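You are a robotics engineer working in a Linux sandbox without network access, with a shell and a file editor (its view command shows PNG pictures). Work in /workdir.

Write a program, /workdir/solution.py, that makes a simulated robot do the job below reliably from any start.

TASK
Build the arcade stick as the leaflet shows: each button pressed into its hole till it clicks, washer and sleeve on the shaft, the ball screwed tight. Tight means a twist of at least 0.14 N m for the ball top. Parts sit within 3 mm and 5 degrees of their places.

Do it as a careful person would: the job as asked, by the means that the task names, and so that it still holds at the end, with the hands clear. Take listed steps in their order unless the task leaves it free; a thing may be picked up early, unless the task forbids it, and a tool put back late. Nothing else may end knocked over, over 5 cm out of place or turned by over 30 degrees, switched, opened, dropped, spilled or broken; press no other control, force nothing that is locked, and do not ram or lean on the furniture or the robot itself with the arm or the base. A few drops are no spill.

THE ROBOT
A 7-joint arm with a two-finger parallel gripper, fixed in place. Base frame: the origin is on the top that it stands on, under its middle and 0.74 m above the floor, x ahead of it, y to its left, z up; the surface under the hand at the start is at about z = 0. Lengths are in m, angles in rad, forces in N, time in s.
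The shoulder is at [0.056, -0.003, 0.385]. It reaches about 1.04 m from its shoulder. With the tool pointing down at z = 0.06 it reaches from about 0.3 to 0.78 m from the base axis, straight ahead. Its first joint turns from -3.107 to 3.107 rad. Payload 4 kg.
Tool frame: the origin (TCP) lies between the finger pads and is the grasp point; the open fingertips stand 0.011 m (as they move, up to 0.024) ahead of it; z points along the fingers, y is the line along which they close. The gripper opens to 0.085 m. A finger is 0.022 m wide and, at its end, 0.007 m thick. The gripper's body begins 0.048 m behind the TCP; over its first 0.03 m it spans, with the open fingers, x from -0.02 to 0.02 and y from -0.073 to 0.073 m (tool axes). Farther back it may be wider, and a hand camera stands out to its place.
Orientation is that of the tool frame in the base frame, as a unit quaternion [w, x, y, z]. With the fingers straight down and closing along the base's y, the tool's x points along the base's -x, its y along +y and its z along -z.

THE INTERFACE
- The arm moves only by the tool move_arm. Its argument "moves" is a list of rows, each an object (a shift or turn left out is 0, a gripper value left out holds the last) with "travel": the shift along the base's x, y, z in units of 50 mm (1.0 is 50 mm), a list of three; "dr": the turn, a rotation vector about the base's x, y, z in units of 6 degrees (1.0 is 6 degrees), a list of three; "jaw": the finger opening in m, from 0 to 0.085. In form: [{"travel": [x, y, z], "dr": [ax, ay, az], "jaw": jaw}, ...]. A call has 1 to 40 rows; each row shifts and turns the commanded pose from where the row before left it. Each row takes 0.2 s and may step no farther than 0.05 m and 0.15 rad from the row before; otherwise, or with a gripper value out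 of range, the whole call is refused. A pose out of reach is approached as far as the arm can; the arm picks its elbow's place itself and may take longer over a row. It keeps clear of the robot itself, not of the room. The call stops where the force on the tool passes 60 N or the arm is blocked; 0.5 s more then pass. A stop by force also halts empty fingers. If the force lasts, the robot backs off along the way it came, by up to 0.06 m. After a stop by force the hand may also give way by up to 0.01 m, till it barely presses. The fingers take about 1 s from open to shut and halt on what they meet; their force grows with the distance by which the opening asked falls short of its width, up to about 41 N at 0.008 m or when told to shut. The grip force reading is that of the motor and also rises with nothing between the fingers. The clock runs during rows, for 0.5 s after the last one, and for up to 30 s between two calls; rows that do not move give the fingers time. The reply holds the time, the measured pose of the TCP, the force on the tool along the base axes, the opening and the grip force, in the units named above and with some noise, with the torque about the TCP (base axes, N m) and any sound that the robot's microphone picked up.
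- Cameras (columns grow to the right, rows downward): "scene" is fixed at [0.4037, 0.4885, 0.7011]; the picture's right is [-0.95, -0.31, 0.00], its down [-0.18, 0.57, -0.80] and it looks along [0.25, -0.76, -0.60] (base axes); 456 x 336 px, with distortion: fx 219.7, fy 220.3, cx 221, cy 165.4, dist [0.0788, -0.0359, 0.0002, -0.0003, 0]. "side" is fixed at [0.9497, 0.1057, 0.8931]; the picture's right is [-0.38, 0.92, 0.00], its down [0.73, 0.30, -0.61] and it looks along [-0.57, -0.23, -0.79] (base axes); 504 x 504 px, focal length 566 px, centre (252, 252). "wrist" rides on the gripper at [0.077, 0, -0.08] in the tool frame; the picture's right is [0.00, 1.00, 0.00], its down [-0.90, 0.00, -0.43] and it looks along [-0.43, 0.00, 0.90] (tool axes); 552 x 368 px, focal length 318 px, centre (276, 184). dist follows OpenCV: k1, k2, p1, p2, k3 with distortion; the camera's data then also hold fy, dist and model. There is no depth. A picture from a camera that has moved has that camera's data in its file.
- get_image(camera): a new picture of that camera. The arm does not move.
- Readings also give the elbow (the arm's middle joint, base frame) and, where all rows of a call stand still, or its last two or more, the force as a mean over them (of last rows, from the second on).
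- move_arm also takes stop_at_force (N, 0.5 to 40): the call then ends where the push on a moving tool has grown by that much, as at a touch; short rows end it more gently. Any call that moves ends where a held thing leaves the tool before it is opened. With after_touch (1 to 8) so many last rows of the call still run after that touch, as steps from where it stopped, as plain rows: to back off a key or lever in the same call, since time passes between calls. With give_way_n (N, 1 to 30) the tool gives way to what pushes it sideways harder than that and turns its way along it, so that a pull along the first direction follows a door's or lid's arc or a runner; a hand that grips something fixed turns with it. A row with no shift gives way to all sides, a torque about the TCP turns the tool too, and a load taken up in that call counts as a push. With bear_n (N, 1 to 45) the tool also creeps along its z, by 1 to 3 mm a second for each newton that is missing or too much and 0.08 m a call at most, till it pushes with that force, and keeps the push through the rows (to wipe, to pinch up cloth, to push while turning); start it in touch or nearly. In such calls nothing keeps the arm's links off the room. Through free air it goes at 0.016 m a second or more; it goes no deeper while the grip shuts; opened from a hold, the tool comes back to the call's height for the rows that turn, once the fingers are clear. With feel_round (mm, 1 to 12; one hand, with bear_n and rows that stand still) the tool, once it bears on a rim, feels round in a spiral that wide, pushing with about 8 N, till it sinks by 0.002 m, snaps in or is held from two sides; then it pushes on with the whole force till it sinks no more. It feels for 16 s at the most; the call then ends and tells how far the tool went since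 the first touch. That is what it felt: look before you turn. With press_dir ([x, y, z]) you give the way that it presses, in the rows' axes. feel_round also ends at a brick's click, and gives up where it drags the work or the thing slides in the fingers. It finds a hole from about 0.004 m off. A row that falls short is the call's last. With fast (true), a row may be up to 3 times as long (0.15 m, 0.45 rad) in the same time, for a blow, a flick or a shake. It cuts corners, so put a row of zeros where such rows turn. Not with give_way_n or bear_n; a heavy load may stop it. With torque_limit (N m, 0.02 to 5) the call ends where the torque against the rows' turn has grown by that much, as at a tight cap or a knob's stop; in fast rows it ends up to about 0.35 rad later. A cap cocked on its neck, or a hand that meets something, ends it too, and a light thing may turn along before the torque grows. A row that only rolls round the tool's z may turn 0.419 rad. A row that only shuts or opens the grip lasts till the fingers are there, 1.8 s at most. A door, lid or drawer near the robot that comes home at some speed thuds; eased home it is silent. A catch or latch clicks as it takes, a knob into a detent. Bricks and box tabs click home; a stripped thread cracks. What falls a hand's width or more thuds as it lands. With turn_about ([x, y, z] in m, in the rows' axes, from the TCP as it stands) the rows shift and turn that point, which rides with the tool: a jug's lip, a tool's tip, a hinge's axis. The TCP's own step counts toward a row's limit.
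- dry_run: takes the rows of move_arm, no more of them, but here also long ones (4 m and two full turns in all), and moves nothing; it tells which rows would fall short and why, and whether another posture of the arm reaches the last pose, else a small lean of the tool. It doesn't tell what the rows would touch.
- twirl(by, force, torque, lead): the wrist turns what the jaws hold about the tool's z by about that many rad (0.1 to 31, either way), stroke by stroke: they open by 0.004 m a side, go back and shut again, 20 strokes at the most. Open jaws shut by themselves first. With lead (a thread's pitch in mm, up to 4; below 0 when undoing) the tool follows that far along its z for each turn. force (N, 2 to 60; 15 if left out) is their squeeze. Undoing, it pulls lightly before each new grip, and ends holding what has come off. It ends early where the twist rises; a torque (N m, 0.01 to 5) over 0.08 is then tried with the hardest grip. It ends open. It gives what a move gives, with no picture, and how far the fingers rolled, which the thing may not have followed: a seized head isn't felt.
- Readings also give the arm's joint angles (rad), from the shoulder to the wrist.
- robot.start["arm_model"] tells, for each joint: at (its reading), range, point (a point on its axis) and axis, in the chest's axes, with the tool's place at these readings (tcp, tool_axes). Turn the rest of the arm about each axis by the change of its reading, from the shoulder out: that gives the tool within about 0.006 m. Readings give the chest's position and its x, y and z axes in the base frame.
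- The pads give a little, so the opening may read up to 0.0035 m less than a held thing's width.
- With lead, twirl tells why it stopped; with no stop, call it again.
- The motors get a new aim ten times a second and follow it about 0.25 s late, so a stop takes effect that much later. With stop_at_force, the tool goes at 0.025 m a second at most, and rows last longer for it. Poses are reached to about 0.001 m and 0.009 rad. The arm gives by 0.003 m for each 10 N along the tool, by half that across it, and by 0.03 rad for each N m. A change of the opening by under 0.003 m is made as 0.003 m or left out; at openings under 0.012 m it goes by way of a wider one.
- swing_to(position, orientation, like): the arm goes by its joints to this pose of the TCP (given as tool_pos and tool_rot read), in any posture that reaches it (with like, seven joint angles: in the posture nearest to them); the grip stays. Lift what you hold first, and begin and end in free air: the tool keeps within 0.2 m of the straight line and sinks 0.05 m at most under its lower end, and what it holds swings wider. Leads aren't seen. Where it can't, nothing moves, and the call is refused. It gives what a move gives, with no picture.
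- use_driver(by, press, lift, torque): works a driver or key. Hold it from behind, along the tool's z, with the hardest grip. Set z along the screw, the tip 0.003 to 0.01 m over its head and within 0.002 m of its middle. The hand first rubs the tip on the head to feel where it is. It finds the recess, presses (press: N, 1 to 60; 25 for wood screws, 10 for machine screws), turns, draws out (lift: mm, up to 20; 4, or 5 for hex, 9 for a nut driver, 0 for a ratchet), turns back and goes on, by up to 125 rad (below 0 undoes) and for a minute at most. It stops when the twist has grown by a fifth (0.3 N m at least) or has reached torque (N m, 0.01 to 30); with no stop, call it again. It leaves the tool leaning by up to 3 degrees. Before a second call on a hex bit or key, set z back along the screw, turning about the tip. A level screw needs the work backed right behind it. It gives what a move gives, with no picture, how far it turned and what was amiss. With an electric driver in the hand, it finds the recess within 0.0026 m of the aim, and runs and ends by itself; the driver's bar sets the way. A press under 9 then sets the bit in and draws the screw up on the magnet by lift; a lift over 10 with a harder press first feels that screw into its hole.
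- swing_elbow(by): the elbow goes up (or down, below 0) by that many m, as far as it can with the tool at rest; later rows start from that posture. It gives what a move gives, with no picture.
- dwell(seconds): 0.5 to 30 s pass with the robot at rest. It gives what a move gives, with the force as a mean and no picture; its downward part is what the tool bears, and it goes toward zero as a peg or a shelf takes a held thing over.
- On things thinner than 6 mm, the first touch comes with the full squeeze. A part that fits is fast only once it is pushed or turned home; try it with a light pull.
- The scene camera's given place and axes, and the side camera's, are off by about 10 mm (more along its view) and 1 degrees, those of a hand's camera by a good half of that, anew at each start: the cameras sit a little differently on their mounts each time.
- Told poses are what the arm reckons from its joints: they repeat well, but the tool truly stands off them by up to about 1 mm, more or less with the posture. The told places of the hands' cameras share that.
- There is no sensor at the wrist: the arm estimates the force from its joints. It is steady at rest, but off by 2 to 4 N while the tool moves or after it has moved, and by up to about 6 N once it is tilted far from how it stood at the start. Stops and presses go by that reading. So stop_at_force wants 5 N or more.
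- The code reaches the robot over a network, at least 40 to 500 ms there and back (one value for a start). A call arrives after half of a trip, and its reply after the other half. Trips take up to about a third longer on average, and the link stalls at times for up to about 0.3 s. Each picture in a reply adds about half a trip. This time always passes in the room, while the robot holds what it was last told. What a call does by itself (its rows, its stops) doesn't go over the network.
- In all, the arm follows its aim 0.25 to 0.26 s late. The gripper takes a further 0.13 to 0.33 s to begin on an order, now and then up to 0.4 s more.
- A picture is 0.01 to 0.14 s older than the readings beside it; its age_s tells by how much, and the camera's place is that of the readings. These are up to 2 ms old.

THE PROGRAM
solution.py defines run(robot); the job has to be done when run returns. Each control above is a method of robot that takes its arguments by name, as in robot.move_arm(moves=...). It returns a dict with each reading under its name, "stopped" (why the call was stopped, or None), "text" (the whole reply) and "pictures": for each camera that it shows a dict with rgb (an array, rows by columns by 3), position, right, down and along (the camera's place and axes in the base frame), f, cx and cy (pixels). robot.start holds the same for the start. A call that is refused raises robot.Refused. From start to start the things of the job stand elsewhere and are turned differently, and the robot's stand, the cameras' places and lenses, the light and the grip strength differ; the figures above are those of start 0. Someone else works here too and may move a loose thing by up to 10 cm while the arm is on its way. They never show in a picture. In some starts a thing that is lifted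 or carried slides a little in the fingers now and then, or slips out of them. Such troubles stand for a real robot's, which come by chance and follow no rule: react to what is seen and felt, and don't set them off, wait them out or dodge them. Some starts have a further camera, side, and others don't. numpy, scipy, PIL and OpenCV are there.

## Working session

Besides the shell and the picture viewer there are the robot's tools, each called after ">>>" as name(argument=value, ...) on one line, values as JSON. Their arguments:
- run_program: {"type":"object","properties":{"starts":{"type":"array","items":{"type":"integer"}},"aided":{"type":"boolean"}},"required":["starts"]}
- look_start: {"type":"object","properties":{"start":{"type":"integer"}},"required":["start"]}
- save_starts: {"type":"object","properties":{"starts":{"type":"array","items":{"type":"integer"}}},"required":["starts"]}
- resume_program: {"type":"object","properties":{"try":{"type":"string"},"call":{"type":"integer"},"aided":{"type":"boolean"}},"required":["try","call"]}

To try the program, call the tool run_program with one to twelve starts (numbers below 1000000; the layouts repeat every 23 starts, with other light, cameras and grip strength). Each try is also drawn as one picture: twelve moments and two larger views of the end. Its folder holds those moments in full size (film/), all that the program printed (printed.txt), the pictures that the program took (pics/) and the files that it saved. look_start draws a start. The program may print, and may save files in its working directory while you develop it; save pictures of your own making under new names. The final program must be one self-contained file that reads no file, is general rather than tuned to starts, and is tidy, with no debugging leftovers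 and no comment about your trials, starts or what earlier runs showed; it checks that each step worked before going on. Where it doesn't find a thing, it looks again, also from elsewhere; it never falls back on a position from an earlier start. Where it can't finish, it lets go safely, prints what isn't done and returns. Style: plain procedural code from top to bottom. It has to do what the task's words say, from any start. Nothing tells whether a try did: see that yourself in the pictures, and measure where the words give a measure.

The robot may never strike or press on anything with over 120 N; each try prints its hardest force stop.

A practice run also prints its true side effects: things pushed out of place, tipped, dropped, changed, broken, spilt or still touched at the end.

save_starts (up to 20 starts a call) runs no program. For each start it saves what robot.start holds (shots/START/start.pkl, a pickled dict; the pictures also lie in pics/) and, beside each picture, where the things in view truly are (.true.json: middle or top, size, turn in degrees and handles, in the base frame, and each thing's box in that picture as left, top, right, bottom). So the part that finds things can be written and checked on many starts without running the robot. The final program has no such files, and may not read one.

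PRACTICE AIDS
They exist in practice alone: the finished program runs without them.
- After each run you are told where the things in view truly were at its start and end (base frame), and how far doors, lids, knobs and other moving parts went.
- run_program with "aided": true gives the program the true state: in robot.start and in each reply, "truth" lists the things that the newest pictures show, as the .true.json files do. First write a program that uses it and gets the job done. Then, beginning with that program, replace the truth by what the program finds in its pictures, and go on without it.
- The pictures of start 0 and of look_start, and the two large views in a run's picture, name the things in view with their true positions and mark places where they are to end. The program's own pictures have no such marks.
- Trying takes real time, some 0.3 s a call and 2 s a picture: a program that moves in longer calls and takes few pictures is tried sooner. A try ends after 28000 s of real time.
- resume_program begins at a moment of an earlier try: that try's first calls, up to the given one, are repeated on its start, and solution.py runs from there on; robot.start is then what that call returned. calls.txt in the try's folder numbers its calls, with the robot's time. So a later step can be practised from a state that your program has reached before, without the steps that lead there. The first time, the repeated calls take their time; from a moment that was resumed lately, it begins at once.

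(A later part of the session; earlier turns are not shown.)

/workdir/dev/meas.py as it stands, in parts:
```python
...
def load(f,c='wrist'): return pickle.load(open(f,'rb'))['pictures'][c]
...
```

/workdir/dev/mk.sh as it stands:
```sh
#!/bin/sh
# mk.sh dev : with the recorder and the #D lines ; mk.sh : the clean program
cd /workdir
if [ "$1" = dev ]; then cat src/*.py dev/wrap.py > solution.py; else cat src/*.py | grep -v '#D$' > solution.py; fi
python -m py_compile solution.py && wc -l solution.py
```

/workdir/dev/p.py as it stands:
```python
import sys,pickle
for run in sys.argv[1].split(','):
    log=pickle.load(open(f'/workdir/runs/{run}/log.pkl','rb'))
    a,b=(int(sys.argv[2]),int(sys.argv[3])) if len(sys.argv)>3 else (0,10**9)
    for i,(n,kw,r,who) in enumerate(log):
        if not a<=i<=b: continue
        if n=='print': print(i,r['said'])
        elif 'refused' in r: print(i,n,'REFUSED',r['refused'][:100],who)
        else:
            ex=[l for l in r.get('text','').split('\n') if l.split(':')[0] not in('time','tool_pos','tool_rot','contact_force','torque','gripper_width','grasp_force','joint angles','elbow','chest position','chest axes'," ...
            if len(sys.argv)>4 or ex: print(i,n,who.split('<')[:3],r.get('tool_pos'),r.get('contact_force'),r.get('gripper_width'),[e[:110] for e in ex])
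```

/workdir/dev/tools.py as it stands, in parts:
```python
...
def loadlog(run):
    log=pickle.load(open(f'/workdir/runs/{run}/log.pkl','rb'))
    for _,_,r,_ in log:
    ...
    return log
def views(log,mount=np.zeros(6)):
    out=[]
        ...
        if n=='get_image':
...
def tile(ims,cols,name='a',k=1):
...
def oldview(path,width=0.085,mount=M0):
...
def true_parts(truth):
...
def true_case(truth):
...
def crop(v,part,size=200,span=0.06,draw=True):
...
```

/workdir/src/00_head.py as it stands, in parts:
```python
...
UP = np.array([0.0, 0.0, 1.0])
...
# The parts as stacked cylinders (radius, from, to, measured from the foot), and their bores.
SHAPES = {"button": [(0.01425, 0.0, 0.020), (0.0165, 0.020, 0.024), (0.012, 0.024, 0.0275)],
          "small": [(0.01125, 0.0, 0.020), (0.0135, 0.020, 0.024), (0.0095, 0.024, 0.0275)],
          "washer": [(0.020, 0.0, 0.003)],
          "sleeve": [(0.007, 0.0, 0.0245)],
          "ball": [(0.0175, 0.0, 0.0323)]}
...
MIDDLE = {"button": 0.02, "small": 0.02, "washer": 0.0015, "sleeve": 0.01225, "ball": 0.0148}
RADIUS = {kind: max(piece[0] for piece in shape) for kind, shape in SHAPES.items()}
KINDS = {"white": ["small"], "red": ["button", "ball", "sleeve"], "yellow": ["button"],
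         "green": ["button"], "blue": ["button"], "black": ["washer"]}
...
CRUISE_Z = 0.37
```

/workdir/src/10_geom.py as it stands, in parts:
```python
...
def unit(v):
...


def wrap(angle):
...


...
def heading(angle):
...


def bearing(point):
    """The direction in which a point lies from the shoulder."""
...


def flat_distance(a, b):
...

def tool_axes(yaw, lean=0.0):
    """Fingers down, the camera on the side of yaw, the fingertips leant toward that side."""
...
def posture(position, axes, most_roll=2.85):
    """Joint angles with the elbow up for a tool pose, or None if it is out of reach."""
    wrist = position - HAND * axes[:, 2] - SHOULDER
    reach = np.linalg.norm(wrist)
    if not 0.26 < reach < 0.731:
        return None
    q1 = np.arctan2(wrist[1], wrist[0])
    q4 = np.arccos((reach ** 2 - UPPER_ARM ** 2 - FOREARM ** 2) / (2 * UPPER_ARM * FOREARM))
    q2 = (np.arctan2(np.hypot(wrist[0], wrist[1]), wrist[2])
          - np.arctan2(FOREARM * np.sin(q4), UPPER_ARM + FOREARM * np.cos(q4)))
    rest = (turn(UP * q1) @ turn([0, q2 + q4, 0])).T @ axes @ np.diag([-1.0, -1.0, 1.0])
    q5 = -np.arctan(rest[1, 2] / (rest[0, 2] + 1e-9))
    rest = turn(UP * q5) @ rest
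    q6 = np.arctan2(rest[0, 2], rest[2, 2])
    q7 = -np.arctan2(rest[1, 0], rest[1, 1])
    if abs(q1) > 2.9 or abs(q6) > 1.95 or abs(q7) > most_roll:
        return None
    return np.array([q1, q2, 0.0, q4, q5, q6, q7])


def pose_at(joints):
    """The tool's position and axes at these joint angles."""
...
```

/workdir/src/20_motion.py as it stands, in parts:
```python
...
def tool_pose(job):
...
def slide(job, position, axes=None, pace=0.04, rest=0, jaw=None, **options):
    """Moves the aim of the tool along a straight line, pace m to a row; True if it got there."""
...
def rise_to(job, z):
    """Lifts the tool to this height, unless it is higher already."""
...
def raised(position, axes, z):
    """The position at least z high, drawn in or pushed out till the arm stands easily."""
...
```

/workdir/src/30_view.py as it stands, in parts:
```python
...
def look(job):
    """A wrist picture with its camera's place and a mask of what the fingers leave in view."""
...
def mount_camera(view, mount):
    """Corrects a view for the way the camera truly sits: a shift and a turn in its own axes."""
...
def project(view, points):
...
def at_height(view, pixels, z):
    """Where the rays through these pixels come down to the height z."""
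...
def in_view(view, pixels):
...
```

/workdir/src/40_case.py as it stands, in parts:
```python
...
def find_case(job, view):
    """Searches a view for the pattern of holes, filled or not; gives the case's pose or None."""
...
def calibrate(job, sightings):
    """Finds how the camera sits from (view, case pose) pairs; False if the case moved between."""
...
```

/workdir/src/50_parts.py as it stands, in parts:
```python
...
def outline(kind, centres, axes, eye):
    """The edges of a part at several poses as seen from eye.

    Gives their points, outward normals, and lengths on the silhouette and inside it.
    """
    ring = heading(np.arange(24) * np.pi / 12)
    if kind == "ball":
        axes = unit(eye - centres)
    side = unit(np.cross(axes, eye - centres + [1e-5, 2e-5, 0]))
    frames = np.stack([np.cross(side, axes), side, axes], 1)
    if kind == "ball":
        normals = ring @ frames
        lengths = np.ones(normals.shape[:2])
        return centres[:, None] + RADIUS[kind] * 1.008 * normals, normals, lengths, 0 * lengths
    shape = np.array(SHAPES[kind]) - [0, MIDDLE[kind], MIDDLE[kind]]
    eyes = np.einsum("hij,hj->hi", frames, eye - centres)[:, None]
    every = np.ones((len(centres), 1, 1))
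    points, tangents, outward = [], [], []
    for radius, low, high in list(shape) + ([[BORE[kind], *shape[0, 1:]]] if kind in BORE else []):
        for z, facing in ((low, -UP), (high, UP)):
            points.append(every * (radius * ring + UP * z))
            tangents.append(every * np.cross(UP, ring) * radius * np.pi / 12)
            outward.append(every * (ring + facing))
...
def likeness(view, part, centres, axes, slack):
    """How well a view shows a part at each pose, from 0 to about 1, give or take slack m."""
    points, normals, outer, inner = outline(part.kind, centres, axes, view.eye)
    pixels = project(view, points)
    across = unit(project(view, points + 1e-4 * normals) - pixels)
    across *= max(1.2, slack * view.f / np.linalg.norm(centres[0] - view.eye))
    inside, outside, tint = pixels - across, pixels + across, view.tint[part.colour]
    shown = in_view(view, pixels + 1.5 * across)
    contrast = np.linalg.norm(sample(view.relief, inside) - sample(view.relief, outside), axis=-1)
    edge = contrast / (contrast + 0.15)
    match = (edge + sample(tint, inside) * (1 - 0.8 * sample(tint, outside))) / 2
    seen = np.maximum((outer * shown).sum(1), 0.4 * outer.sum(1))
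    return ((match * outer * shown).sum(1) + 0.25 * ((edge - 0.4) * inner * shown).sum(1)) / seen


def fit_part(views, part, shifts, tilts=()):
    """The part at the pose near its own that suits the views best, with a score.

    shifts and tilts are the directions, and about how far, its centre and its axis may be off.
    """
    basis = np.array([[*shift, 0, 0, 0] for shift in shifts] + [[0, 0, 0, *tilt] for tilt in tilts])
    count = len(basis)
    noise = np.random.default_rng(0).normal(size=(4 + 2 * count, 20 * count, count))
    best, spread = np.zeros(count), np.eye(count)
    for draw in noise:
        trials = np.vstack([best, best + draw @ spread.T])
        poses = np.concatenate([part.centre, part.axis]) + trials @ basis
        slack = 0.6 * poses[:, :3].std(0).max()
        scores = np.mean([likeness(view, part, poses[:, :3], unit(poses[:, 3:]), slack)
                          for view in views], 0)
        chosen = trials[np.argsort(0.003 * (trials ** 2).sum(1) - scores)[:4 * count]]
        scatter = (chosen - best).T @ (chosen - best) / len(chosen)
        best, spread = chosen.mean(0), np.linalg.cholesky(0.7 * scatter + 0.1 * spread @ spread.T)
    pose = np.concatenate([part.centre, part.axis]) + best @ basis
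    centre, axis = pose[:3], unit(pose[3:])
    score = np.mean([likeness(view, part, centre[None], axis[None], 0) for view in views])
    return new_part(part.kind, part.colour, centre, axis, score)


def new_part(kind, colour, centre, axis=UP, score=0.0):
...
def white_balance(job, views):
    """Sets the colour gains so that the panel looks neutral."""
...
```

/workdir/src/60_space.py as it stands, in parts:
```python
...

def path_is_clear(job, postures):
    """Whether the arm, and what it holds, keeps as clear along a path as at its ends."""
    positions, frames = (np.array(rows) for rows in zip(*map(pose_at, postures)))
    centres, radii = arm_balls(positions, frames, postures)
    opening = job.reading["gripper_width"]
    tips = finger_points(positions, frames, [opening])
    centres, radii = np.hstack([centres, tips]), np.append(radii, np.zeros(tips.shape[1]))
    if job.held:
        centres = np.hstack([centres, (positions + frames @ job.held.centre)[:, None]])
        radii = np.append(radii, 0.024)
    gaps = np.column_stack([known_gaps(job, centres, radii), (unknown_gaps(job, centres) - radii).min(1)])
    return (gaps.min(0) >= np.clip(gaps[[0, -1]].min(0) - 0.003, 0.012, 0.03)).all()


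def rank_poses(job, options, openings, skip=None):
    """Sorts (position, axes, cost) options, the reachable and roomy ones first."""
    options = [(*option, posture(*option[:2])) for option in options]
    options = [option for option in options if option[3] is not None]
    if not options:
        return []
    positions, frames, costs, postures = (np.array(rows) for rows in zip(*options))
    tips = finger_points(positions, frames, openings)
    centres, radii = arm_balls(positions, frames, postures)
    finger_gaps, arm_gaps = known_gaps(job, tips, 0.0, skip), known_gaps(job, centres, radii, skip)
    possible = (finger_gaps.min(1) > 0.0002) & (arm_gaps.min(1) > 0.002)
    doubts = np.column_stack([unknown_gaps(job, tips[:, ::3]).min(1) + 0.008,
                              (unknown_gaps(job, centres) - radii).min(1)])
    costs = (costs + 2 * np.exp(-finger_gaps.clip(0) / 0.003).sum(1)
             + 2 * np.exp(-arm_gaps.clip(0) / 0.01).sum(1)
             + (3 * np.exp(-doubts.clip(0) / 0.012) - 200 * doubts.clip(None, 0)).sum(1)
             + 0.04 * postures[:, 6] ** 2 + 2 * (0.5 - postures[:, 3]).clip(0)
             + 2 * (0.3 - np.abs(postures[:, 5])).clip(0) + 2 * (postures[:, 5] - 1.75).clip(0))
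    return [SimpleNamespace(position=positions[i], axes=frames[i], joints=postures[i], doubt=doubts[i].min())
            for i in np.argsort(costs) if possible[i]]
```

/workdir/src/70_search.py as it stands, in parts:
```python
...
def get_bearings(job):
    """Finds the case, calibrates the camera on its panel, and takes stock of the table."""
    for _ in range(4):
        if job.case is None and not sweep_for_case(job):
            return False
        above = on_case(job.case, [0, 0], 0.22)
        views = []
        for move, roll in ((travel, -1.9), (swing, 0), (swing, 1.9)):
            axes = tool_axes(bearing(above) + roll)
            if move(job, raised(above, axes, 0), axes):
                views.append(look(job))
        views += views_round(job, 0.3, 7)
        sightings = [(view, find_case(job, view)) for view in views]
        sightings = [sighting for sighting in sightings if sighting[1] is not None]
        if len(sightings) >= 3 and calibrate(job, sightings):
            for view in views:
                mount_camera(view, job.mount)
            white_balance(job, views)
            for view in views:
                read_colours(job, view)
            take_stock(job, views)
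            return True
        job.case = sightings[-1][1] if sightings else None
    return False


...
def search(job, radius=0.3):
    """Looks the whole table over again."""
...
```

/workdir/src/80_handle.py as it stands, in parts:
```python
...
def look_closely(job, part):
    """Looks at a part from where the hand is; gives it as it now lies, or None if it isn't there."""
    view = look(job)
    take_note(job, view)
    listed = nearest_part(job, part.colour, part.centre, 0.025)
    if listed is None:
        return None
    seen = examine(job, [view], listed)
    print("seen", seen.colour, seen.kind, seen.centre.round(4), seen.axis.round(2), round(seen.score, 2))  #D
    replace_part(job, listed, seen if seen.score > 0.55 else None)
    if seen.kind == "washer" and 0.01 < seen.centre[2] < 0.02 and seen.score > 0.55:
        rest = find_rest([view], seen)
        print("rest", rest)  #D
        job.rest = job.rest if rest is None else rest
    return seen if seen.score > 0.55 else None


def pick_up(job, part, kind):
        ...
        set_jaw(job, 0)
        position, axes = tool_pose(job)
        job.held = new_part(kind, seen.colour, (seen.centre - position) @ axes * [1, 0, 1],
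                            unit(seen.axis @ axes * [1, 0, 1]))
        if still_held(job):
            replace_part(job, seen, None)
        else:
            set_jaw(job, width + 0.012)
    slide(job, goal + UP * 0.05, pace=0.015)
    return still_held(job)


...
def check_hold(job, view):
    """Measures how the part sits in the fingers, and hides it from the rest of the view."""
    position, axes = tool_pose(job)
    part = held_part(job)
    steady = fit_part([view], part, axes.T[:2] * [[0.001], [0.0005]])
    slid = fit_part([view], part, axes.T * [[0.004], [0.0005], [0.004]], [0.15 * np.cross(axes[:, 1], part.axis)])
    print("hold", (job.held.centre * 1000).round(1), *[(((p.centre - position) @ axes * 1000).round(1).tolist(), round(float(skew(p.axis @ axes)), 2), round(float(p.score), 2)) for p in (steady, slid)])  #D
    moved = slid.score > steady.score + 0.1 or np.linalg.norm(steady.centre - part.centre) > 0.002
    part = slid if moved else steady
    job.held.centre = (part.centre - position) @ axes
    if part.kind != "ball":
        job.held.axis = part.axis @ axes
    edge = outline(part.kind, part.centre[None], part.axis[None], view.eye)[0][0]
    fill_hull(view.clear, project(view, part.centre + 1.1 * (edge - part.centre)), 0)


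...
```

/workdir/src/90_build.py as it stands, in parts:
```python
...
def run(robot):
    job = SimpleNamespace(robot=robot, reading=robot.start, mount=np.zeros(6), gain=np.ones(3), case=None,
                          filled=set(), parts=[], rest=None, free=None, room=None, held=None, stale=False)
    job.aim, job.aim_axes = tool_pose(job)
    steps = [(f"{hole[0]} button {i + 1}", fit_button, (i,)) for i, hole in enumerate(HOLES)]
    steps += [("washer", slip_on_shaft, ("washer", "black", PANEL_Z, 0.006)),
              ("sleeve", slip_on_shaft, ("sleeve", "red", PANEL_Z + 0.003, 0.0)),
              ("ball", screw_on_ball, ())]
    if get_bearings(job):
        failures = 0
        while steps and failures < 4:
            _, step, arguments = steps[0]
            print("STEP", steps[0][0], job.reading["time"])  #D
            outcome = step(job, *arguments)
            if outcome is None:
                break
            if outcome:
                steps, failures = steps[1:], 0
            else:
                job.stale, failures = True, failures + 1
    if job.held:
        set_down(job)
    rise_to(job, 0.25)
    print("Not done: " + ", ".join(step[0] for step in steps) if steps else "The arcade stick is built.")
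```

>>> run_program(starts=[1], aided=true)

```text
start 1: the program ran to its end; ended at 266 s after 129 calls; force stops 0; side effects: none; picture: runs/011_start1/film.png
truly, at the start (base frame, m): arcade stick case middle [0.541, 0.192, 0.047], turned -133.0 degrees; dust washer middle [0.767, 0.369, 0.016], turned -56.0 degrees; shaft sleeve middle [0.592, 0.401, 0.012], turned 23.0 degrees; red arcade button middle [0.366, 0.08, 0.014], turned -1.0 degrees; yellow arcade button middle [0.671, 0.386, 0.014], turned 40.0 degrees; green arcade button middle [0.546, -0.008, 0.014], turned 135.0 degrees; blue arcade button middle [0.481, -0.05, 0.014], turned -116.0 degrees; blue arcade button middle [0.394, 0.303, 0.014], turned -45.0 degrees; green arcade button middle [0.617, 0.461, 0.014], turned 176.0 degrees; yellow arcade button middle [0.3, 0.245, 0.014], turned -114.0 degrees; red arcade button middle [0.399, -0.03, 0.014], turned 130.0 degrees; small arcade button middle [0.428, 0.039, 0.014], turned -174.0 degrees; ball top middle [0.819, 0.236, 0.016], turned -80.0 degrees; black lotion pump middle [0.352, -0.093, 0.111], slid to -0.0 (shut 0.0, open 0.006); arcade stick leaflet middle [0.749, -0.036, 0.133], turned -135.0 degrees; black lotion top middle [0.356, -0.097, 0.053], turned 135.0 degrees
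truly, at the end (base frame, m): arcade stick case middle [0.541, 0.192, 0.047], turned -133.0 degrees; dust washer middle [0.767, 0.369, 0.016], turned -56.0 degrees; shaft sleeve middle [0.592, 0.401, 0.012], turned 23.0 degrees; red arcade button middle [0.366, 0.08, 0.014], turned -1.0 degrees; yellow arcade button middle [0.671, 0.386, 0.014], turned 40.0 degrees; green arcade button middle [0.546, -0.008, 0.014], turned 135.0 degrees; blue arcade button middle [0.481, -0.05, 0.014], turned -116.0 degrees; blue arcade button middle [0.394, 0.303, 0.014], turned -45.0 degrees; green arcade button middle [0.617, 0.461, 0.014], turned 176.0 degrees; yellow arcade button middle [0.3, 0.245, 0.014], turned -114.0 degrees; red arcade button middle [0.345, 0.02, 0.014], turned 135.0 degrees; small arcade button middle [0.6, 0.158, 0.051], turned -180.0 degrees; ball top middle [0.819, 0.236, 0.016], turned -80.0 degrees; red mist button middle [0.322, -0.131, 0.111], slid to -0.0 (shut 0.0, open 0.005); black lotion pump middle [0.352, -0.093, 0.111], slid to -0.0 (shut 0.0, open 0.006); teal mist button middle [0.288, -0.165, 0.111], slid to -0.0 (shut 0.0, open 0.005)
truly, parts that move: black lotion pump slides from 0 (shut) to 6 (open) mm: -0 at the start, -0 to -0 on the way, -0 at the end; red mist button slides from 0 (shut) to 5 (open) mm: -0 at the start, -0 to -0 on the way, -0 at the end; teal mist button slides from 0 (shut) to 5 (open) mm: -0 at the start, -0 to -0 on the way, -0 at the end
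Not done: red button 2, yellow button 3, green button 4, blue button 5, blue button 6, green button 7, yellow button 8, red button 9, washer, sleeve, ball
```

```bash
cd /workdir && python dev/p.py 011_start1
```

```text
26 STEP white button 1 56.0
30 grasp [0.15 0.88 0.   2.03 0.15 0.32 0.34] lean -0.1 doubt 0.025
32 seen white small [0.4265 0.0407 0.02  ] [0. 0. 1.] 0.69
35 seen white small [0.4267 0.0405 0.02  ] [0. 0. 1.] 0.62
44 hold [ 0.2 -0.  18.3] ([0.1, -1.0, 18.3], -0.1, 0.51) ([-0.3, -0.7, 18.2], -0.14, 0.51)
45 case [ 0.5398  0.194  -2.3262  0.0561] shift [  1.4  -1.9 -57.9]
48 hold [ 0.1 -1.  18.3] ([-1.2, -0.8, 18.3], -0.1, 0.4) ([-3.7, -0.8, 21.6], -0.07, 0.5)
49 case [ 0.5398  0.1941 -2.3267  0.0564] shift [ 0.7  1.1 -6.7]
51 move_arm ['slide', 'lower', 'push_in'] [0.6016, 0.1606, 0.0904] [-2.2, -1.7, 2.7] 0.0268 ['stopped in row 8: the force on the tool changed by as much as was asked; the commanded pose now lies on the ro']
52 pushed to 0.0524 of 0.048 [-2.2, -1.7, 2.7]
53 move_arm ['push_in', 'put_on_case', 'fit_button'] [0.599, 0.1599, 0.0805] [-0.8, -1.2, 1.1] 0.0268 ['the tool went since the first touch: [-0.0023, -0.0006, -0.0099]', 'stopped in row 3: it sank and bears again, or is held from two sides; the commanded pose is now the measured o']
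55 pushed to 0.0473 of 0.048 [-0.6, -1.7, -0.8]
61 move_arm ['slide', 'lower', 'touch_height'] [0.5992, 0.1603, 0.0885] [-0.8, -1.2, 3.5] 0.0 ['heard: snap', 'stopped in row 24: the force on the tool changed by as much as was asked; the commanded pose now lies on the r']
62 pressed 0 -0.0003 True
64 STEP red button 2 113.0
70 grasp [ 0.11  0.89  0.    2.44  0.45 -0.35  0.41] lean 0.2 doubt 0.054
72 seen red ball [0.3644 0.081  0.0148] [0. 0. 1.] 0.75
75 grasp [ 0.46  1.02  0.    2.23  1.52  0.59 -0.19] lean -0.6 doubt 0.011
77 seen red button [ 0.3983 -0.0288  0.02  ] [0. 0. 1.] 0.64
84 grasp [ 0.25  0.87  0.    2.28  1.08  0.19 -0.05] lean -0.2 doubt 0.03
86 seen red ball [0.3438 0.0204 0.0148] [0. 0. 1.] 0.7
92 grasp [ 0.42  1.43  0.    0.56  0.37  0.9  -1.01] lean 0.4 doubt 0.036
94 seen red ball [0.8189 0.2382 0.0148] [0. 0. 1.] 0.73
97 grasp [ 0.65  1.26  0.    0.88 -0.    1.    0.17] lean 0.0 doubt 0.136
99 seen red sleeve [0.5903 0.4032 0.0123] [0. 0. 1.] 0.6
105 grasp [ 0.39  1.03  0.    2.44  1.45  0.34 -0.74] lean -0.5 doubt 0.02
107 seen red sleeve [ 0.2329 -0.0504  0.0123] [0. 0. 1.] 0.47
131 grasp [ 0.13  0.89  0.    2.46  0.32 -0.39  0.34] lean 0.2 doubt 0.059
133 seen red ball [0.3639 0.0808 0.0148] [0. 0. 1.] 0.75
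138 grasp [ 0.08  0.86  0.    2.39  0.   -0.1   1.05] lean 0.0 doubt 0.032
140 seen red ball [0.3439 0.0212 0.0148] [0. 0. 1.] 0.71
147 grasp [ 0.42  1.43  0.    0.56  0.37  0.9  -1.01] lean 0.4 doubt 0.037
149 seen red ball [0.8188 0.2382 0.0148] [0. 0. 1.] 0.73
152 grasp [ 0.65  1.26  0.    0.88 -0.    1.    0.17] lean 0.0 doubt 0.158
154 seen red sleeve [0.5904 0.4031 0.0123] [0. 0. 1.] 0.61
160 grasp [ 0.24  0.99  0.    2.47 -1.52 -0.26 -0.93] lean 0.4 doubt 0.023
162 seen red sleeve [ 0.2356 -0.042   0.0123] [0. 0. 1.] 0.58
164 Not done: red button 2, yellow button 3, green button 4, blue button 5, blue button 6, green button 7, yellow button 8, red button 9, washer, sleeve, ball
```

```bash
cd /workdir && cat >> dev/tools.py <<'E'
def runviews(run):
    log=loadlog(run); c=f'/workdir/dev/cal_{run}.pkl'
    if not os.path.exists(c):
        n=[i for i,l in enumerate(log) if l[0]=='print'][0]
        V=[v for v in views(log[:n]) if 'sweep' not in v.who][-10:]; job=V[0].job
        S=[(v,find_case(job,v)) for v in V]; S=[s for s in S if s[1] is not None]; assert calibrate(job,S)
        for v in V: mount_camera(v,job.mount)
        white_balance(job,V); pickle.dump((job.mount,job.gain),open(c,'wb'))
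    mount,gain=pickle.load(open(c,'rb'))
    def get(i):
        j=i
        while 'tool_pos' not in log[j][2]: j-=1
        r=log[i][2]; job=SimpleNamespace(robot=SimpleNamespace(get_image=lambda camera:r),mount=mount,filled=set(),reading=log[j][2],gain=gain,parts=[],rest=None,held=None)
        v=look(job); v.i=i; v.job=job; v.truth=r.get('truth'); v.raw=r['pictures']['wrist']['rgb']; v.who=log[i][3]
        j=i
        while j>0 and true_case(log[j][2].get('truth')) is None: j-=1
        job.case=true_case(log[j][2].get('truth')); return v
    return log,get
E
cat > dev/a.py <<'E'
from tools import *
log,get=runviews('011_start1'); ims=[];ims2=[]
for i in (31,34,71,76,85,93,98,106):
    v=get(i); pos,R=tool_pose(v.job); p=min(true_parts(v.truth),key=lambda p:flat_distance(p.centre,pos))
    if i==106: p=new_part('sleeve','red',np.array([.233,-.05,.012]))
    q=fit_part([v],p,0.004*np.eye(3)[:2]); ims.append(crop(v,q,draw=False)); ims2.append(crop(v,q))
    r=fit_part([v],q,[*0.001*np.eye(3)[:2],0.005*unit(q.centre-v.eye)]); print(i,q.kind,(q.centre-p.centre)*1000,round(q.score,2),(r.centre-p.centre)*1000,round(r.score,2))
print(v.job.mount)
tile(ims+ims2,8)
E
cd dev; python a.py
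```

```text
31 small [-1.5481  1.6767  0.    ] 0.69 [-1.7563  1.5352 -0.519 ] 0.69
34 small [-1.2846  1.5252  0.    ] 0.61 [-3.3584  0.2578 -2.8216] 0.62
71 button [-0.4664  2.5257  0.    ] 0.73 [-0.548   2.58    0.0784] 0.73
76 button [-0.7454  1.2532  0.    ] 0.63 [ 0.6406 -4.791  -5.6146] 0.64
85 button [-0.4605  1.985   0.    ] 0.67 [-1.557   0.2961 -2.889 ] 0.65
93 ball [-0.0586  2.2143  0.    ] 0.73 [-0.0815  2.236  -0.3548] 0.73
98 sleeve [-1.7204  2.2406  0.    ] 0.56 [ -6.3763  -3.8198 -17.3273] 0.7
106 sleeve [-0.2696 -0.4064  0.    ] 0.46 [ 4.8907  8.6017 10.1543] 0.51
[ 0.0016 -0.0024  0.0053 -0.0006 -0.0011  0.0039]
```

View /workdir/view/a.png

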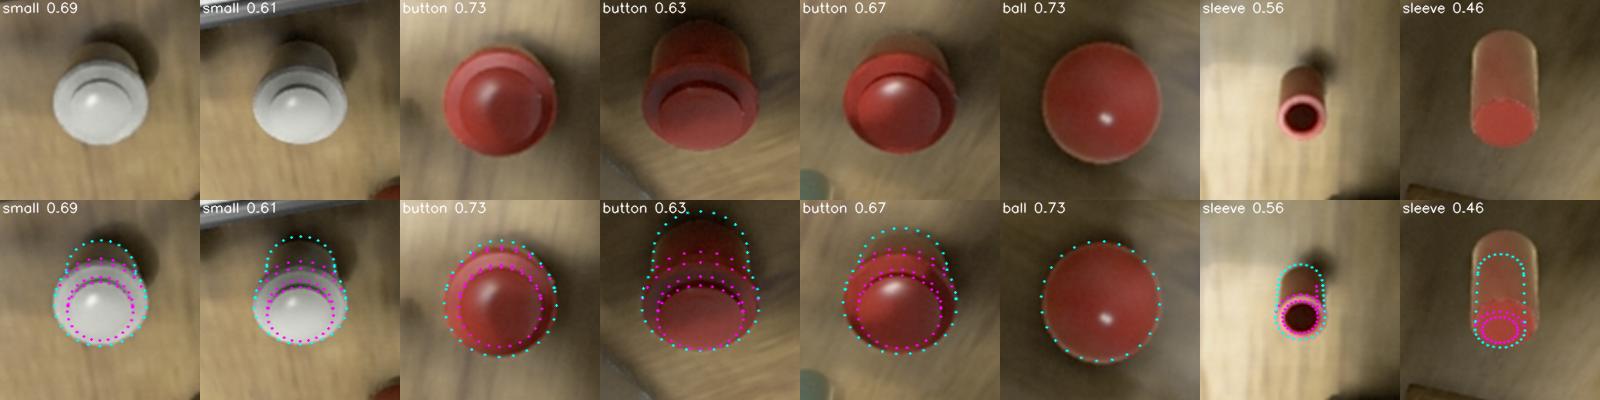

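```bash
cd /workdir && python - <<'E'
s=open('src/50_parts.py').read()
a=s.index('    seen = np.maximum((outer * shown)'); b=s.index('def fit_part')
s=s[:a]+'''    return sum((value * length * shown).sum(1) / np.maximum((length * shown).sum(1), 0.4 * length.sum(1) + 1e-9)
               for value, length in ((match, outer), (0.7 * (edge - 0.28), inner)))


'''+s[b:]
open('src/50_parts.py','w').write(s)
E
cat > dev/a.py <<'E'
from tools import *
log,get=runviews('011_start1'); D=[]
for i,l in enumerate(log):
    if l[0]=='get_image' and 'look_closely' in l[3]:
        v=get(i)
        for p in true_parts(v.truth):
            px=project(v,p.centre+0.02*heading(np.arange(6.)))
            if in_view(v,px).all() and np.linalg.norm(p.centre-v.eye)<0.24 and p.centre[2]<0.03: D.append((v,p))
for n in 'red_a red_b ball_a ball_b shaft_a shaft_b small_a'.split():
    v=oldview('006_start0/'+n); D.append((v,min(true_parts(v.truth),key=lambda p:np.linalg.norm(project(v,p.centre)-v.centre))))
D=[(v,fit_part([v],p,0.003*np.eye(3)[:2])) for v,p in D]
def mk(kind,x):
    x=np.array(x)/1000
    SHAPES[kind]=[(x[0],x[1],x[2]),(x[3],x[2],x[4]),(x[5],x[4],x[6])] if len(x)==7 else [tuple(x)]
for kind,x in (('button',[14.25,0,20,16.5,24,12,27.5]),('small',[11.25,0,20,13.5,24,9.5,27.5]),('sleeve',[7,0,24.5])):
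    S=[d for d in D if d[1].kind==kind][:14]
    def f(x):
        mk(kind,x); return np.mean([fit_part([v],p,0.0007*np.eye(3)[:2]).score for v,p in S])
    b=f(x); print(kind,len(S),b)
    for st in (1,1,.5,.5,.25):
        for k in range(len(x)):
            if len(x)==7 and k==2: continue
            for d in (st,-st):
                y=list(x); y[k]+=d; c=f(y)
                if c>b: b,x=c,y; break
    print(x,b); mk(kind,x)
for v,p in D:
    if p.colour=='red': print(p.kind,[round(float(fit_part([v],new_part(k,'red',at_height(v,project(v,p.centre),MIDDLE[k])),0.003*np.eye(3)[:2]).score),2) for k in KINDS['red']],end='; ')
E
cd dev; python a.py
```

```text
button 14 0.80764425
[12.75, 0.75, 20, 16.75, 23, 12, 27.25] 0.8855862
small 3 0.7872936
[11.75, 1.75, 20, 13.75, 22.25, 10.0, 27.25] 0.8653428
sleeve 4 0.8841416
[6.25, 2.75, 25.5] 1.0175999
button [0.92, 0.53, 0.33]; button [0.88, 0.55, 0.33]; button [0.86, 0.48, 0.38]; button [1.0, 0.67, 0.53]; button [0.84, 0.49, 0.33]; button [0.87, 0.63, 0.48]; ball [0.74, 0.73, 0.36]; sleeve [0.2, 0.21, 1.0]; button [0.99, 0.67, 0.56]; button [0.86, 0.61, 0.46]; button [0.84, 0.49, 0.58]; button [0.88, 0.65, 0.36]; ball [0.74, 0.72, 0.36]; sleeve [0.16, 0.2, 1.0]; button [0.92, 0.59, 0.49]; button [0.83, 0.49, 0.36]; ball [0.69, 0.7, 0.33]; ball [0.36, 0.68, 0.22]; sleeve [0.35, 0.26, 1.01]; sleeve [0.38, 0.25, 1.06]; 
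```

```bash
cd /workdir && python - <<'E'
def sub(f,*pairs):
    s=open(f).read()
    for a,b in zip(pairs[::2],pairs[1::2]):
        assert a in s,(f,a); s=s.replace(a,b)
    open(f,'w').write(s)
open('dev/ed.py','w').write('''def sub(f,*pairs):
    f='/workdir/src/'+f+'.py'; s=open(f).read()
    for a,b in zip(pairs[::2],pairs[1::2]):
        assert a in s,(f,a); s=s.replace(a,b)
    open(f,'w').write(s)
def redef(f,text):
    """replace (or append) top-level functions by name"""
    import re
    f='/workdir/src/'+f+'.py'; s=open(f).read()
    for chunk in re.split(r'\\n\\n\\n(?=def )',text.strip('\\n')):
        name=re.match(r'def (\\w+)',chunk).group(1)
        m=re.search(r'^def '+name+r'\\(.*?(?=\\n\\n\\n|\\n*\\Z)',s,re.S|re.M)
        s=s[:m.start()]+chunk+s[m.end():] if m else s.rstrip('\\n')+'\\n\\n\\n'+chunk+'\\n'
    open(f,'w').write(s)
''')
E
cd dev && python - <<'E'
from ed import *
sub('00_head','[(0.01425, 0.0, 0.020), (0.0165, 0.020, 0.024), (0.012, 0.024, 0.0275)]','[(0.013, 0.0, 0.020), (0.0166, 0.020, 0.023), (0.012, 0.023, 0.0273)]',
 '[(0.01125, 0.0, 0.020), (0.0135, 0.020, 0.024), (0.0095, 0.024, 0.0275)]','[(0.0105, 0.0, 0.020), (0.0136, 0.020, 0.023), (0.0097, 0.023, 0.0273)]','(0.007, 0.0, 0.0245)','(0.0067, 0.0, 0.0245)')
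sub('50_parts','''        normals = ring @ frames
        lengths = np.ones(normals.shape[:2])
        return centres[:, None] + RADIUS[kind] * 1.008 * normals, normals, lengths, 0 * lengths
''','''        normals = np.vstack([ring, ring]) @ frames
        outer = np.repeat([[1.0, 0.0]], len(ring), 1)
        return centres[:, None] + RADIUS[kind] * (0.7 + 0.3 * outer.T) * normals, normals, outer, 1 - outer
''','''    return sum((value''','''    detail = 0.7 * (0.38 - edge if part.kind == "ball" else edge - 0.28)
    return sum((value''','(0.7 * (edge - 0.28), inner)','(detail, inner)',
'lengths on the silhouette and inside it.\n','lengths on the silhouette and inside it.\n    The ball\'s inner ring is where it must be smooth, unlike a button.\n')
redef('20_motion','''
def swing(job, joints):
    """Goes by the joints to this posture; True if it got there."""
    position, axes = pose_at(joints)
    x, y, z, w = Rotation.from_matrix(axes).as_quat().tolist()
    try:
        job.reading = job.robot.swing_to(position=position.tolist(), orientation=[w, x, y, z],
                                         like=joints.tolist())
    except job.robot.Refused:
        return False
    arrived = not job.reading["stopped"]
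    job.aim, job.aim_axes = (position, axes) if arrived else tool_pose(job)
    return arrived


def travel(job, position, axes):
    """Goes up, over and down to a pose, no higher than the things between call for."""
    for z in (0.0, 0.13, 0.17, 0.22, 0.29, CRUISE_Z):
        start, end = (posture(raised(*pose, z), pose[1], np.pi)
                      for pose in ((job.aim, job.aim_axes), (position, axes)))
        if end is not None and (z == CRUISE_Z or path_is_clear(job, start, end)):
            rise_to(job, z)
            start = np.array(job.reading["joint angles"])
            if z == CRUISE_Z or path_is_clear(job, start, end):
                legs = np.linspace(start, end, int(np.abs(end - start)[:6].max() / 0.9) + 2)[1:]
                return (all(swing(job, joints) for joints in legs)
                        and (np.linalg.norm(position - job.aim) < 0.001 or slide(job, position)))
    return False
''')
sub('10_geom','''    q5 = -np.arctan(rest[1, 2] / (rest[0, 2] + 1e-9))
''','''    q5 = -np.arctan2(rest[1, 2], rest[0, 2])
    if abs(q5) > 2.4:
        q5 = wrap(q5 + np.pi)
''')
sub('60_space','def path_is_clear(job, postures):','def path_is_clear(job, start, end):','''keeps as clear along a path as at its ends."""
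''','''keeps as clear between two postures as at them."""
    if job.free is None or start is None:
        return False
    postures = np.linspace(start, end, 25)
''','''2 * (0.3 - np.abs(postures[:, 5])).clip(0) + 2 * (postures[:, 5] - 1.75).clip(0))
''','''0.3 * np.abs(postures[:, 4]) + 2 * (postures[:, 5] - 1.75).clip(0))
    for position, axes in job.failed:
        costs += 1.5 * (flat_distance(positions, position) < 0.03) * (np.abs(frames - axes).max((1, 2)) < 0.45)
''')
sub('70_search','''        for move, roll in ((travel, -1.9), (swing, 0), (swing, 1.9)):
            axes = tool_axes(bearing(above) + roll)
            if move(job, raised(above, axes, 0), axes):
                views.append(look(job))
''','''        for roll in (-1.9, 0, 1.9):
            axes = tool_axes(bearing(above) + roll)
            above = raised(above, axes, 0)
            if swing(job, posture(above, axes)) if views else travel(job, above, axes):
                views.append(look(job))
''')
sub('80_handle','''    moved = slid.score''','''    if max(steady.score, slid.score) < 0.68:
        steady = slid = part
    moved = slid.score''','''    slide(job, goal + UP * 0.05, pace=0.015)
''','''    if not job.held:
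        job.failed.append((goal, job.aim_axes))
    slide(job, goal + UP * 0.05, pace=0.015)
''','seen.score > 0.55','seen.score > 0.62')
sub('90_build','stale=False)','stale=False,\n                          failed=[])')
E
./mk.sh dev
cat > s.py <<'E'
# summary of runs: outcome, disturbances by truth
import sys,pickle,glob,numpy as np
from scipy.spatial.transform import Rotation as Ro
np.set_printoptions(precision=1,suppress=True,linewidth=200)
for d in sorted(glob.glob(f'/workdir/runs/{sys.argv[1]}*'),key=lambda d:int(d.split('start')[1].split('_')[0])):
    log=pickle.load(open(d+'/log.pkl','rb')); P=[l[2]['said'] for l in log if l[0]=='print']
    print('==',d.split('/')[-1],'calls',len(log)-len(P),'pics',sum(l[0]=='get_image' for l in log),'feel',sum('feel_round' in l[1] for l in log),'grasps',sum(p.startswith('grasp') for p in P),'refused',sum('refused' in l[2] for l in log),'reach',sum('out of reach' in l[2].get('text','') for l in log),P[-1][:40] if P else '')
    ref=None
    for i,(n,kw,r,who) in enumerate(log):
        if n=='print' and r['said'].startswith(('LOST','case lost','NOTE')): print('  ',i,r['said'])
        if 'heard' in r.get('text','') and 'snap' not in r['text']: print('  ',i,[l for l in r['text'].split('\n') if 'heard' in l],who)
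        if 'tool_pos' in r:
            pos=np.array(r['tool_pos']); q=r['tool_rot']; R=Ro.from_quat(list(q[1:])+[q[0]]).as_matrix(); g=r['grasp_force']; w=r['gripper_width']
            if 'pick_up' in who and 'set_jaw' in who: ref=None
        if n=='get_image' and r.get('truth') and g>15 and 0.008<w<0.045:
            t=min(r['truth'],key=lambda t:np.linalg.norm(t['centre']-pos-R[:,2]*.02)); loc=(t['centre']-pos)@R*1000
            if (ref is not None and np.linalg.norm(loc-ref)>1.8) or t.get('tilt',0)>2: print('   slid',i,t['name'],ref,loc,t.get('tilt'))
            ref=loc
E
```

```text
1362 solution.py
```

>>> run_program(starts=[1,2,3], aided=true)

```text
start 1: the program ran to its end; ended at 509 s after 277 calls; force stops 0; side effects: stick washer is still touched; picture: runs/012_start1/film.png
truly, at the start (base frame, m): arcade stick case middle [0.541, 0.192, 0.047], turned -133.0 degrees; dust washer middle [0.767, 0.369, 0.016], turned -56.0 degrees; shaft sleeve middle [0.592, 0.401, 0.012], turned 23.0 degrees; red arcade button middle [0.366, 0.08, 0.014], turned -1.0 degrees; yellow arcade button middle [0.671, 0.386, 0.014], turned 40.0 degrees; green arcade button middle [0.546, -0.008, 0.014], turned 135.0 degrees; blue arcade button middle [0.481, -0.05, 0.014], turned -116.0 degrees; blue arcade button middle [0.394, 0.303, 0.014], turned -45.0 degrees; green arcade button middle [0.617, 0.461, 0.014], turned 176.0 degrees; yellow arcade button middle [0.3, 0.245, 0.014], turned -114.0 degrees; red arcade button middle [0.399, -0.03, 0.014], turned 130.0 degrees; small arcade button middle [0.428, 0.039, 0.014], turned -174.0 degrees; ball top middle [0.819, 0.236, 0.016], turned -80.0 degrees; black lotion pump middle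 [0.352, -0.093, 0.111], slid to -0.0 (shut 0.0, open 0.006); arcade stick leaflet middle [0.749, -0.036, 0.133], turned -135.0 degrees; black lotion top middle [0.356, -0.097, 0.053], turned 135.0 degrees
truly, at the end (base frame, m): arcade stick case middle [0.541, 0.192, 0.047], turned -133.0 degrees; dust washer middle [0.766, 0.37, 0.235], turned -56.0 degrees; shaft sleeve middle [0.592, 0.401, 0.012], turned 23.0 degrees; red arcade button middle [0.558, 0.198, 0.051], turned 8.0 degrees; yellow arcade button middle [0.542, 0.158, 0.051], turned 60.0 degrees; green arcade button middle [0.514, 0.129, 0.051], turned 59.0 degrees; blue arcade button middle [0.526, 0.229, 0.051], turned 168.0 degrees; blue arcade button middle [0.482, 0.104, 0.051], turned -1.0 degrees; green arcade button middle [0.51, 0.189, 0.051], turned -121.0 degrees; yellow arcade button middle [0.482, 0.16, 0.051], turned -117.0 degrees; red arcade button middle [0.45, 0.135, 0.051], turned 133.0 degrees; small arcade button middle [0.6, 0.158, 0.051], turned -174.0 degrees; ball top middle [0.819, 0.236, 0.016], turned -80.0 degrees; washer rest middle [0.767, 0.369, 0.007], turned -56.0 degrees; arcade stick leaflet middle [0.749, -0.036, 0.133], turned -135.0 degrees
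truly, parts that move: black lotion pump slides from 0 (shut) to 6 (open) mm: -0 at the start, -0 to -0 on the way, -0 at the end; red mist button slides from 0 (shut) to 5 (open) mm: -0 at the start, -0 to -0 on the way, -0 at the end
Not done: washer, sleeve, ball

start 2: the program ran to its end; ended at 557 s after 297 calls; force stops 0; side effects: stick button6 is still touched; picture: runs/012_start2/film.png
truly, at the start (base frame, m): arcade stick case middle [0.525, -0.255, 0.047], turned -180.0 degrees; dust washer middle [0.74, -0.357, 0.016], turned -90.0 degrees; shaft sleeve middle [0.677, -0.024, 0.012], turned 2.0 degrees; red arcade button middle [0.532, -0.061, 0.014], turned -142.0 degrees; yellow arcade button middle [0.754, -0.198, 0.014], turned 96.0 degrees; green arcade button middle [0.482, -0.419, 0.014], turned -49.0 degrees; blue arcade button middle [0.234, -0.393, 0.014], turned 45.0 degrees; blue arcade button middle [0.445, -0.008, 0.014], turned -92.0 degrees; green arcade button middle [0.718, -0.266, 0.014], turned -58.0 degrees; yellow arcade button middle [0.312, -0.18, 0.014], turned 86.0 degrees; red arcade button middle [0.612, -0.091, 0.014], turned 165.0 degrees; small arcade button middle [0.324, -0.401, 0.014], turned -41.0 degrees; ball top middle [0.841, -0.41, 0.016], turned -110.0 degrees
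truly, at the end (base frame, m): arcade stick case middle [0.525, -0.255, 0.047], turned -180.0 degrees; dust washer middle [0.74, -0.357, 0.016], turned -90.0 degrees; shaft sleeve middle [0.677, -0.024, 0.012], turned 2.0 degrees; red arcade button middle [0.532, -0.061, 0.014], turned -142.0 degrees; yellow arcade button middle [0.501, -0.279, 0.051], turned 57.0 degrees; green arcade button middle [0.461, -0.279, 0.051], turned 111.0 degrees; blue arcade button middle [0.421, -0.273, 0.051], turned 112.0 degrees; blue arcade button middle [0.541, -0.219, 0.051], turned -171.0 degrees; green arcade button middle [0.501, -0.235, 0.051], turned -11.0 degrees; yellow arcade button middle [0.304, -0.233, 0.239], turned -175.0 degrees; red arcade button middle [0.541, -0.263, 0.051], turned -135.0 degrees; small arcade button middle [0.541, -0.321, 0.051], turned -146.0 degrees; ball top middle [0.841, -0.41, 0.016], turned -110.0 degrees; black lotion pump middle [0.182, -0.314, 0.111], slid to -0.0 (shut 0.0, open 0.006); black lotion top middle [0.182, -0.319, 0.053], turned 90.0 degrees; red mist button middle [0.134, -0.319, 0.111], slid to -0.0 (shut 0.0, open 0.005)
truly, parts that move: black lotion pump slides from 0 (shut) to 6 (open) mm: -0 at the start, -0 to -0 on the way, -0 at the end; red mist button slides from 0 (shut) to 5 (open) mm: -0 at the start, -0 to -0 on the way, -0 at the end
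Not done: yellow button 8, red button 9, washer, sleeve, ball

start 3: the program ran to its end; ended at 248 s after 111 calls; force stops 0; side effects: none; picture: runs/012_start3/film.png
truly, at the start (base frame, m): arcade stick case middle [0.429, -0.269, 0.047], turned -178.0 degrees; dust washer middle [0.651, -0.234, 0.016], turned -82.0 degrees; shaft sleeve middle [0.709, -0.387, 0.012], turned -117.0 degrees; red arcade button middle [0.607, -0.117, 0.014], turned 57.0 degrees; yellow arcade button middle [0.616, -0.004, 0.014], turned 48.0 degrees; green arcade button middle [0.317, -0.03, 0.014], turned -161.0 degrees; blue arcade button middle [0.474, -0.102, 0.014], turned 8.0 degrees; blue arcade button middle [0.222, -0.251, 0.014], turned -149.0 degrees; green arcade button middle [0.737, -0.159, 0.014], turned -39.0 degrees; yellow arcade button middle [0.146, -0.246, 0.014], turned -118.0 degrees; red arcade button middle [0.292, -0.088, 0.014], turned -20.0 degrees; small arcade button middle [0.209, -0.397, 0.014], turned 179.0 degrees; ball top middle [0.623, -0.401, 0.016], turned 163.0 degrees; arcade stick leaflet middle [0.478, -0.55, 0.133], turned 178.0 degrees; washer rest middle [0.651, -0.234, 0.007], turned -82.0 degrees; black lotion pump middle [0.083, -0.315, 0.111], slid to -0.0 (shut 0.0, open 0.006)
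truly, at the end (base frame, m): arcade stick case middle [0.429, -0.269, 0.047], turned -178.0 degrees; dust washer middle [0.651, -0.234, 0.016], turned -82.0 degrees; shaft sleeve middle [0.709, -0.387, 0.012], turned -117.0 degrees; red arcade button middle [0.607, -0.117, 0.014], turned 57.0 degrees; yellow arcade button middle [0.616, -0.004, 0.014], turned 48.0 degrees; green arcade button middle [0.317, -0.03, 0.014], turned -161.0 degrees; blue arcade button middle [0.474, -0.102, 0.014], turned 8.0 degrees; blue arcade button middle [0.222, -0.251, 0.014], turned -149.0 degrees; green arcade button middle [0.737, -0.159, 0.014], turned -39.0 degrees; yellow arcade button middle [0.146, -0.246, 0.014], turned -118.0 degrees; red arcade button middle [0.292, -0.088, 0.014], turned -20.0 degrees; small arcade button middle [0.234, -0.451, 0.014], turned 175.0 degrees; ball top middle [0.623, -0.401, 0.016], turned 163.0 degrees; arcade stick leaflet middle [0.478, -0.55, 0.133], turned 178.0 degrees; black lotion pump middle [0.083, -0.315, 0.111], slid to -0.0 (shut 0.0, open 0.006); black lotion top middle [0.083, -0.32, 0.053], turned 90.0 degrees
truly, parts that move: black lotion pump slides from 0 (shut) to 6 (open) mm: -0 at the start, -0 to -0 on the way, -0 at the end; red mist button slides from 0 (shut) to 5 (open) mm: -0 at the start, -0 to -0 on the way, -0 at the end; teal mist button slides from 0 (shut) to 5 (open) mm: -0 at the start, -0 to -0 on the way, -0 at the end
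Not done: white button 1, red button 2, yellow button 3, green button 4, blue button 5, blue button 6, green button 7, yellow button 8, red button 9, washer, sleeve, ball
```

```bash
cd /workdir && python dev/s.py 012; python dev/p.py 012_start1 | tail -22 | cut -c1-200;  python dev/p.py 012_start2 | tail -6| cut -c1-200; python dev/p.py 012_start3 | head -12| cut -c1-200
```

```text
== 012_start1 calls 278 pics 51 feel 0 grasps 12 refused 0 reach 0 Not done: washer, sleeve, ball
== 012_start2 calls 298 pics 67 feel 0 grasps 11 refused 0 reach 0 Not done: yellow button 8, red button 9,
   113 ['heard: thud'] swing<<genexpr><travel<first_reachable
   115 LOST button 0.0
   349 LOST button 0.0
== 012_start3 calls 112 pics 36 feel 0 grasps 14 refused 0 reach 0 Not done: white button 1, red button 2, 
310 STEP red button 9 424.6
316 grasp [ 0.37  1.44  0.    0.49  0.2   0.98 -0.68] lean 0.3 doubt 0.03
318 seen red ball [0.8196 0.2373 0.0148] [0. 0. 1.] 0.91
325 grasp [ 0.38  0.97  0.    2.25  1.6   0.5  -0.17] lean -0.5 doubt 0.027
327 seen red button [ 0.398 -0.029  0.02 ] [0. 0. 1.] 0.88
330 grasp [-0.09  0.85  0.    2.22 -0.    0.07 -0.  ] lean 0.0 doubt 0.024
332 seen red button [ 0.3984 -0.0285  0.02  ] [0. 0. 1.] 0.86
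335 seen red button [ 0.3984 -0.0284  0.02  ] [0. 0. 1.] 0.88
342 hold [-0.1 -0.  17.6] ([0.4, -1.3, 17.6], -0.0, 0.69) ([-3.4, -1.1, 21.1], -0.03, 0.78)
343 case [ 0.5396  0.1943 -2.3248  0.0544] shift [ -0.7  -1.6 -57.8]
346 hold [ 0.4 -1.3 17.6] ([0.2, -1.3, 17.6], -0.0, 0.81) ([-1.1, -1.3, 19.0], 0.01, 0.84)
347 case [ 0.5395  0.1944 -2.3227  0.0551] shift [ 0.5  0.  -7.3]
350 pushed to 0.0479 of 0.048 [0.3, -1.0, 1.5]
356 move_arm ['slide', 'lower', 'touch_height'] [0.4498, 0.1363, 0.0885] [-0.1, -0.6, 2.7] 0.0 ['heard: snap', 'stopped in row 23: the force on the tool changed by as much as was asked; the commanded 
357 pressed 8 -0.0003 True
359 STEP washer 487.2
365 grasp [ 0.48  1.4   0.    0.6   0.    0.85 -0.  ] lean 0.3 doubt 0.069
367 seen black washer [0.7661 0.3715 0.0155] [0. 0. 1.] 0.83
368 rest [0.76607598 0.37050935 2.16      ]
371 seen black washer [0.7664 0.3713 0.0155] [0. 0. 1.] 0.9
372 rest [0.76638861 0.37025353 2.16      ]
378 Not done: washer, sleeve, ball
348 move_arm ['slide', 'pick_up', 'fetch'] [0.3016, -0.2339, 0.0764] [0.7, -0.3, -1.7] 0.0 ['stopped in row 4: the held thing left the tool; the commanded pose is now the measured one']
349 LOST button 0.0
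373 grasp [-0.77  0.85  0.    2.23 -0.    0.06  0.87] lean 0.0 doubt 0.064
375 seen yellow button [ 0.3009 -0.2329  0.0086] [ 0.  0. -1.] 0.82
378 seen yellow button [ 0.3022 -0.2326  0.0086] [ 0.  0. -1.] 0.75
384 Not done: yellow button 8, red button 9, washer, sleeve, ball
27 STEP white button 1 58.6
31 grasp [-1.09  0.89  0.    2.06  1.12  0.19  1.04] lean -0.2 doubt 0.026
33 seen white small [ 0.2096 -0.3965  0.02  ] [0. 0. 1.] 0.91
35 grasp [-1.14  0.89  0.    1.97  0.37  0.27  1.49] lean -0.1 doubt 0.018
37 seen white small [ 0.2095 -0.3963  0.02  ] [0. 0. 1.] 0.93
44 grasp [-0.98  0.97  0.    2.14  2.35  0.47  0.05] lean -0.5 doubt 0.016
46 seen white small [ 0.2343 -0.4504  0.02  ] [0. 0. 1.] 0.7
49 seen white small [ 0.2351 -0.4492  0.02  ] [0. 0. 1.] 0.61
59 grasp [-0.67  1.09  0.    1.42  0.7   0.61  1.32] lean -0.4 doubt -0.007
61 seen white small [ 0.4512 -0.4734  0.0086] [ 0.  0. -1.] 0.53
66 grasp [-0.96  0.82  0.    1.85 -0.    0.47  1.4 ] lean 0.0 doubt 0.048
68 seen white small [ 0.3296 -0.3622  0.0696] [ 0.17 -0.98  0.11] 0.61
```

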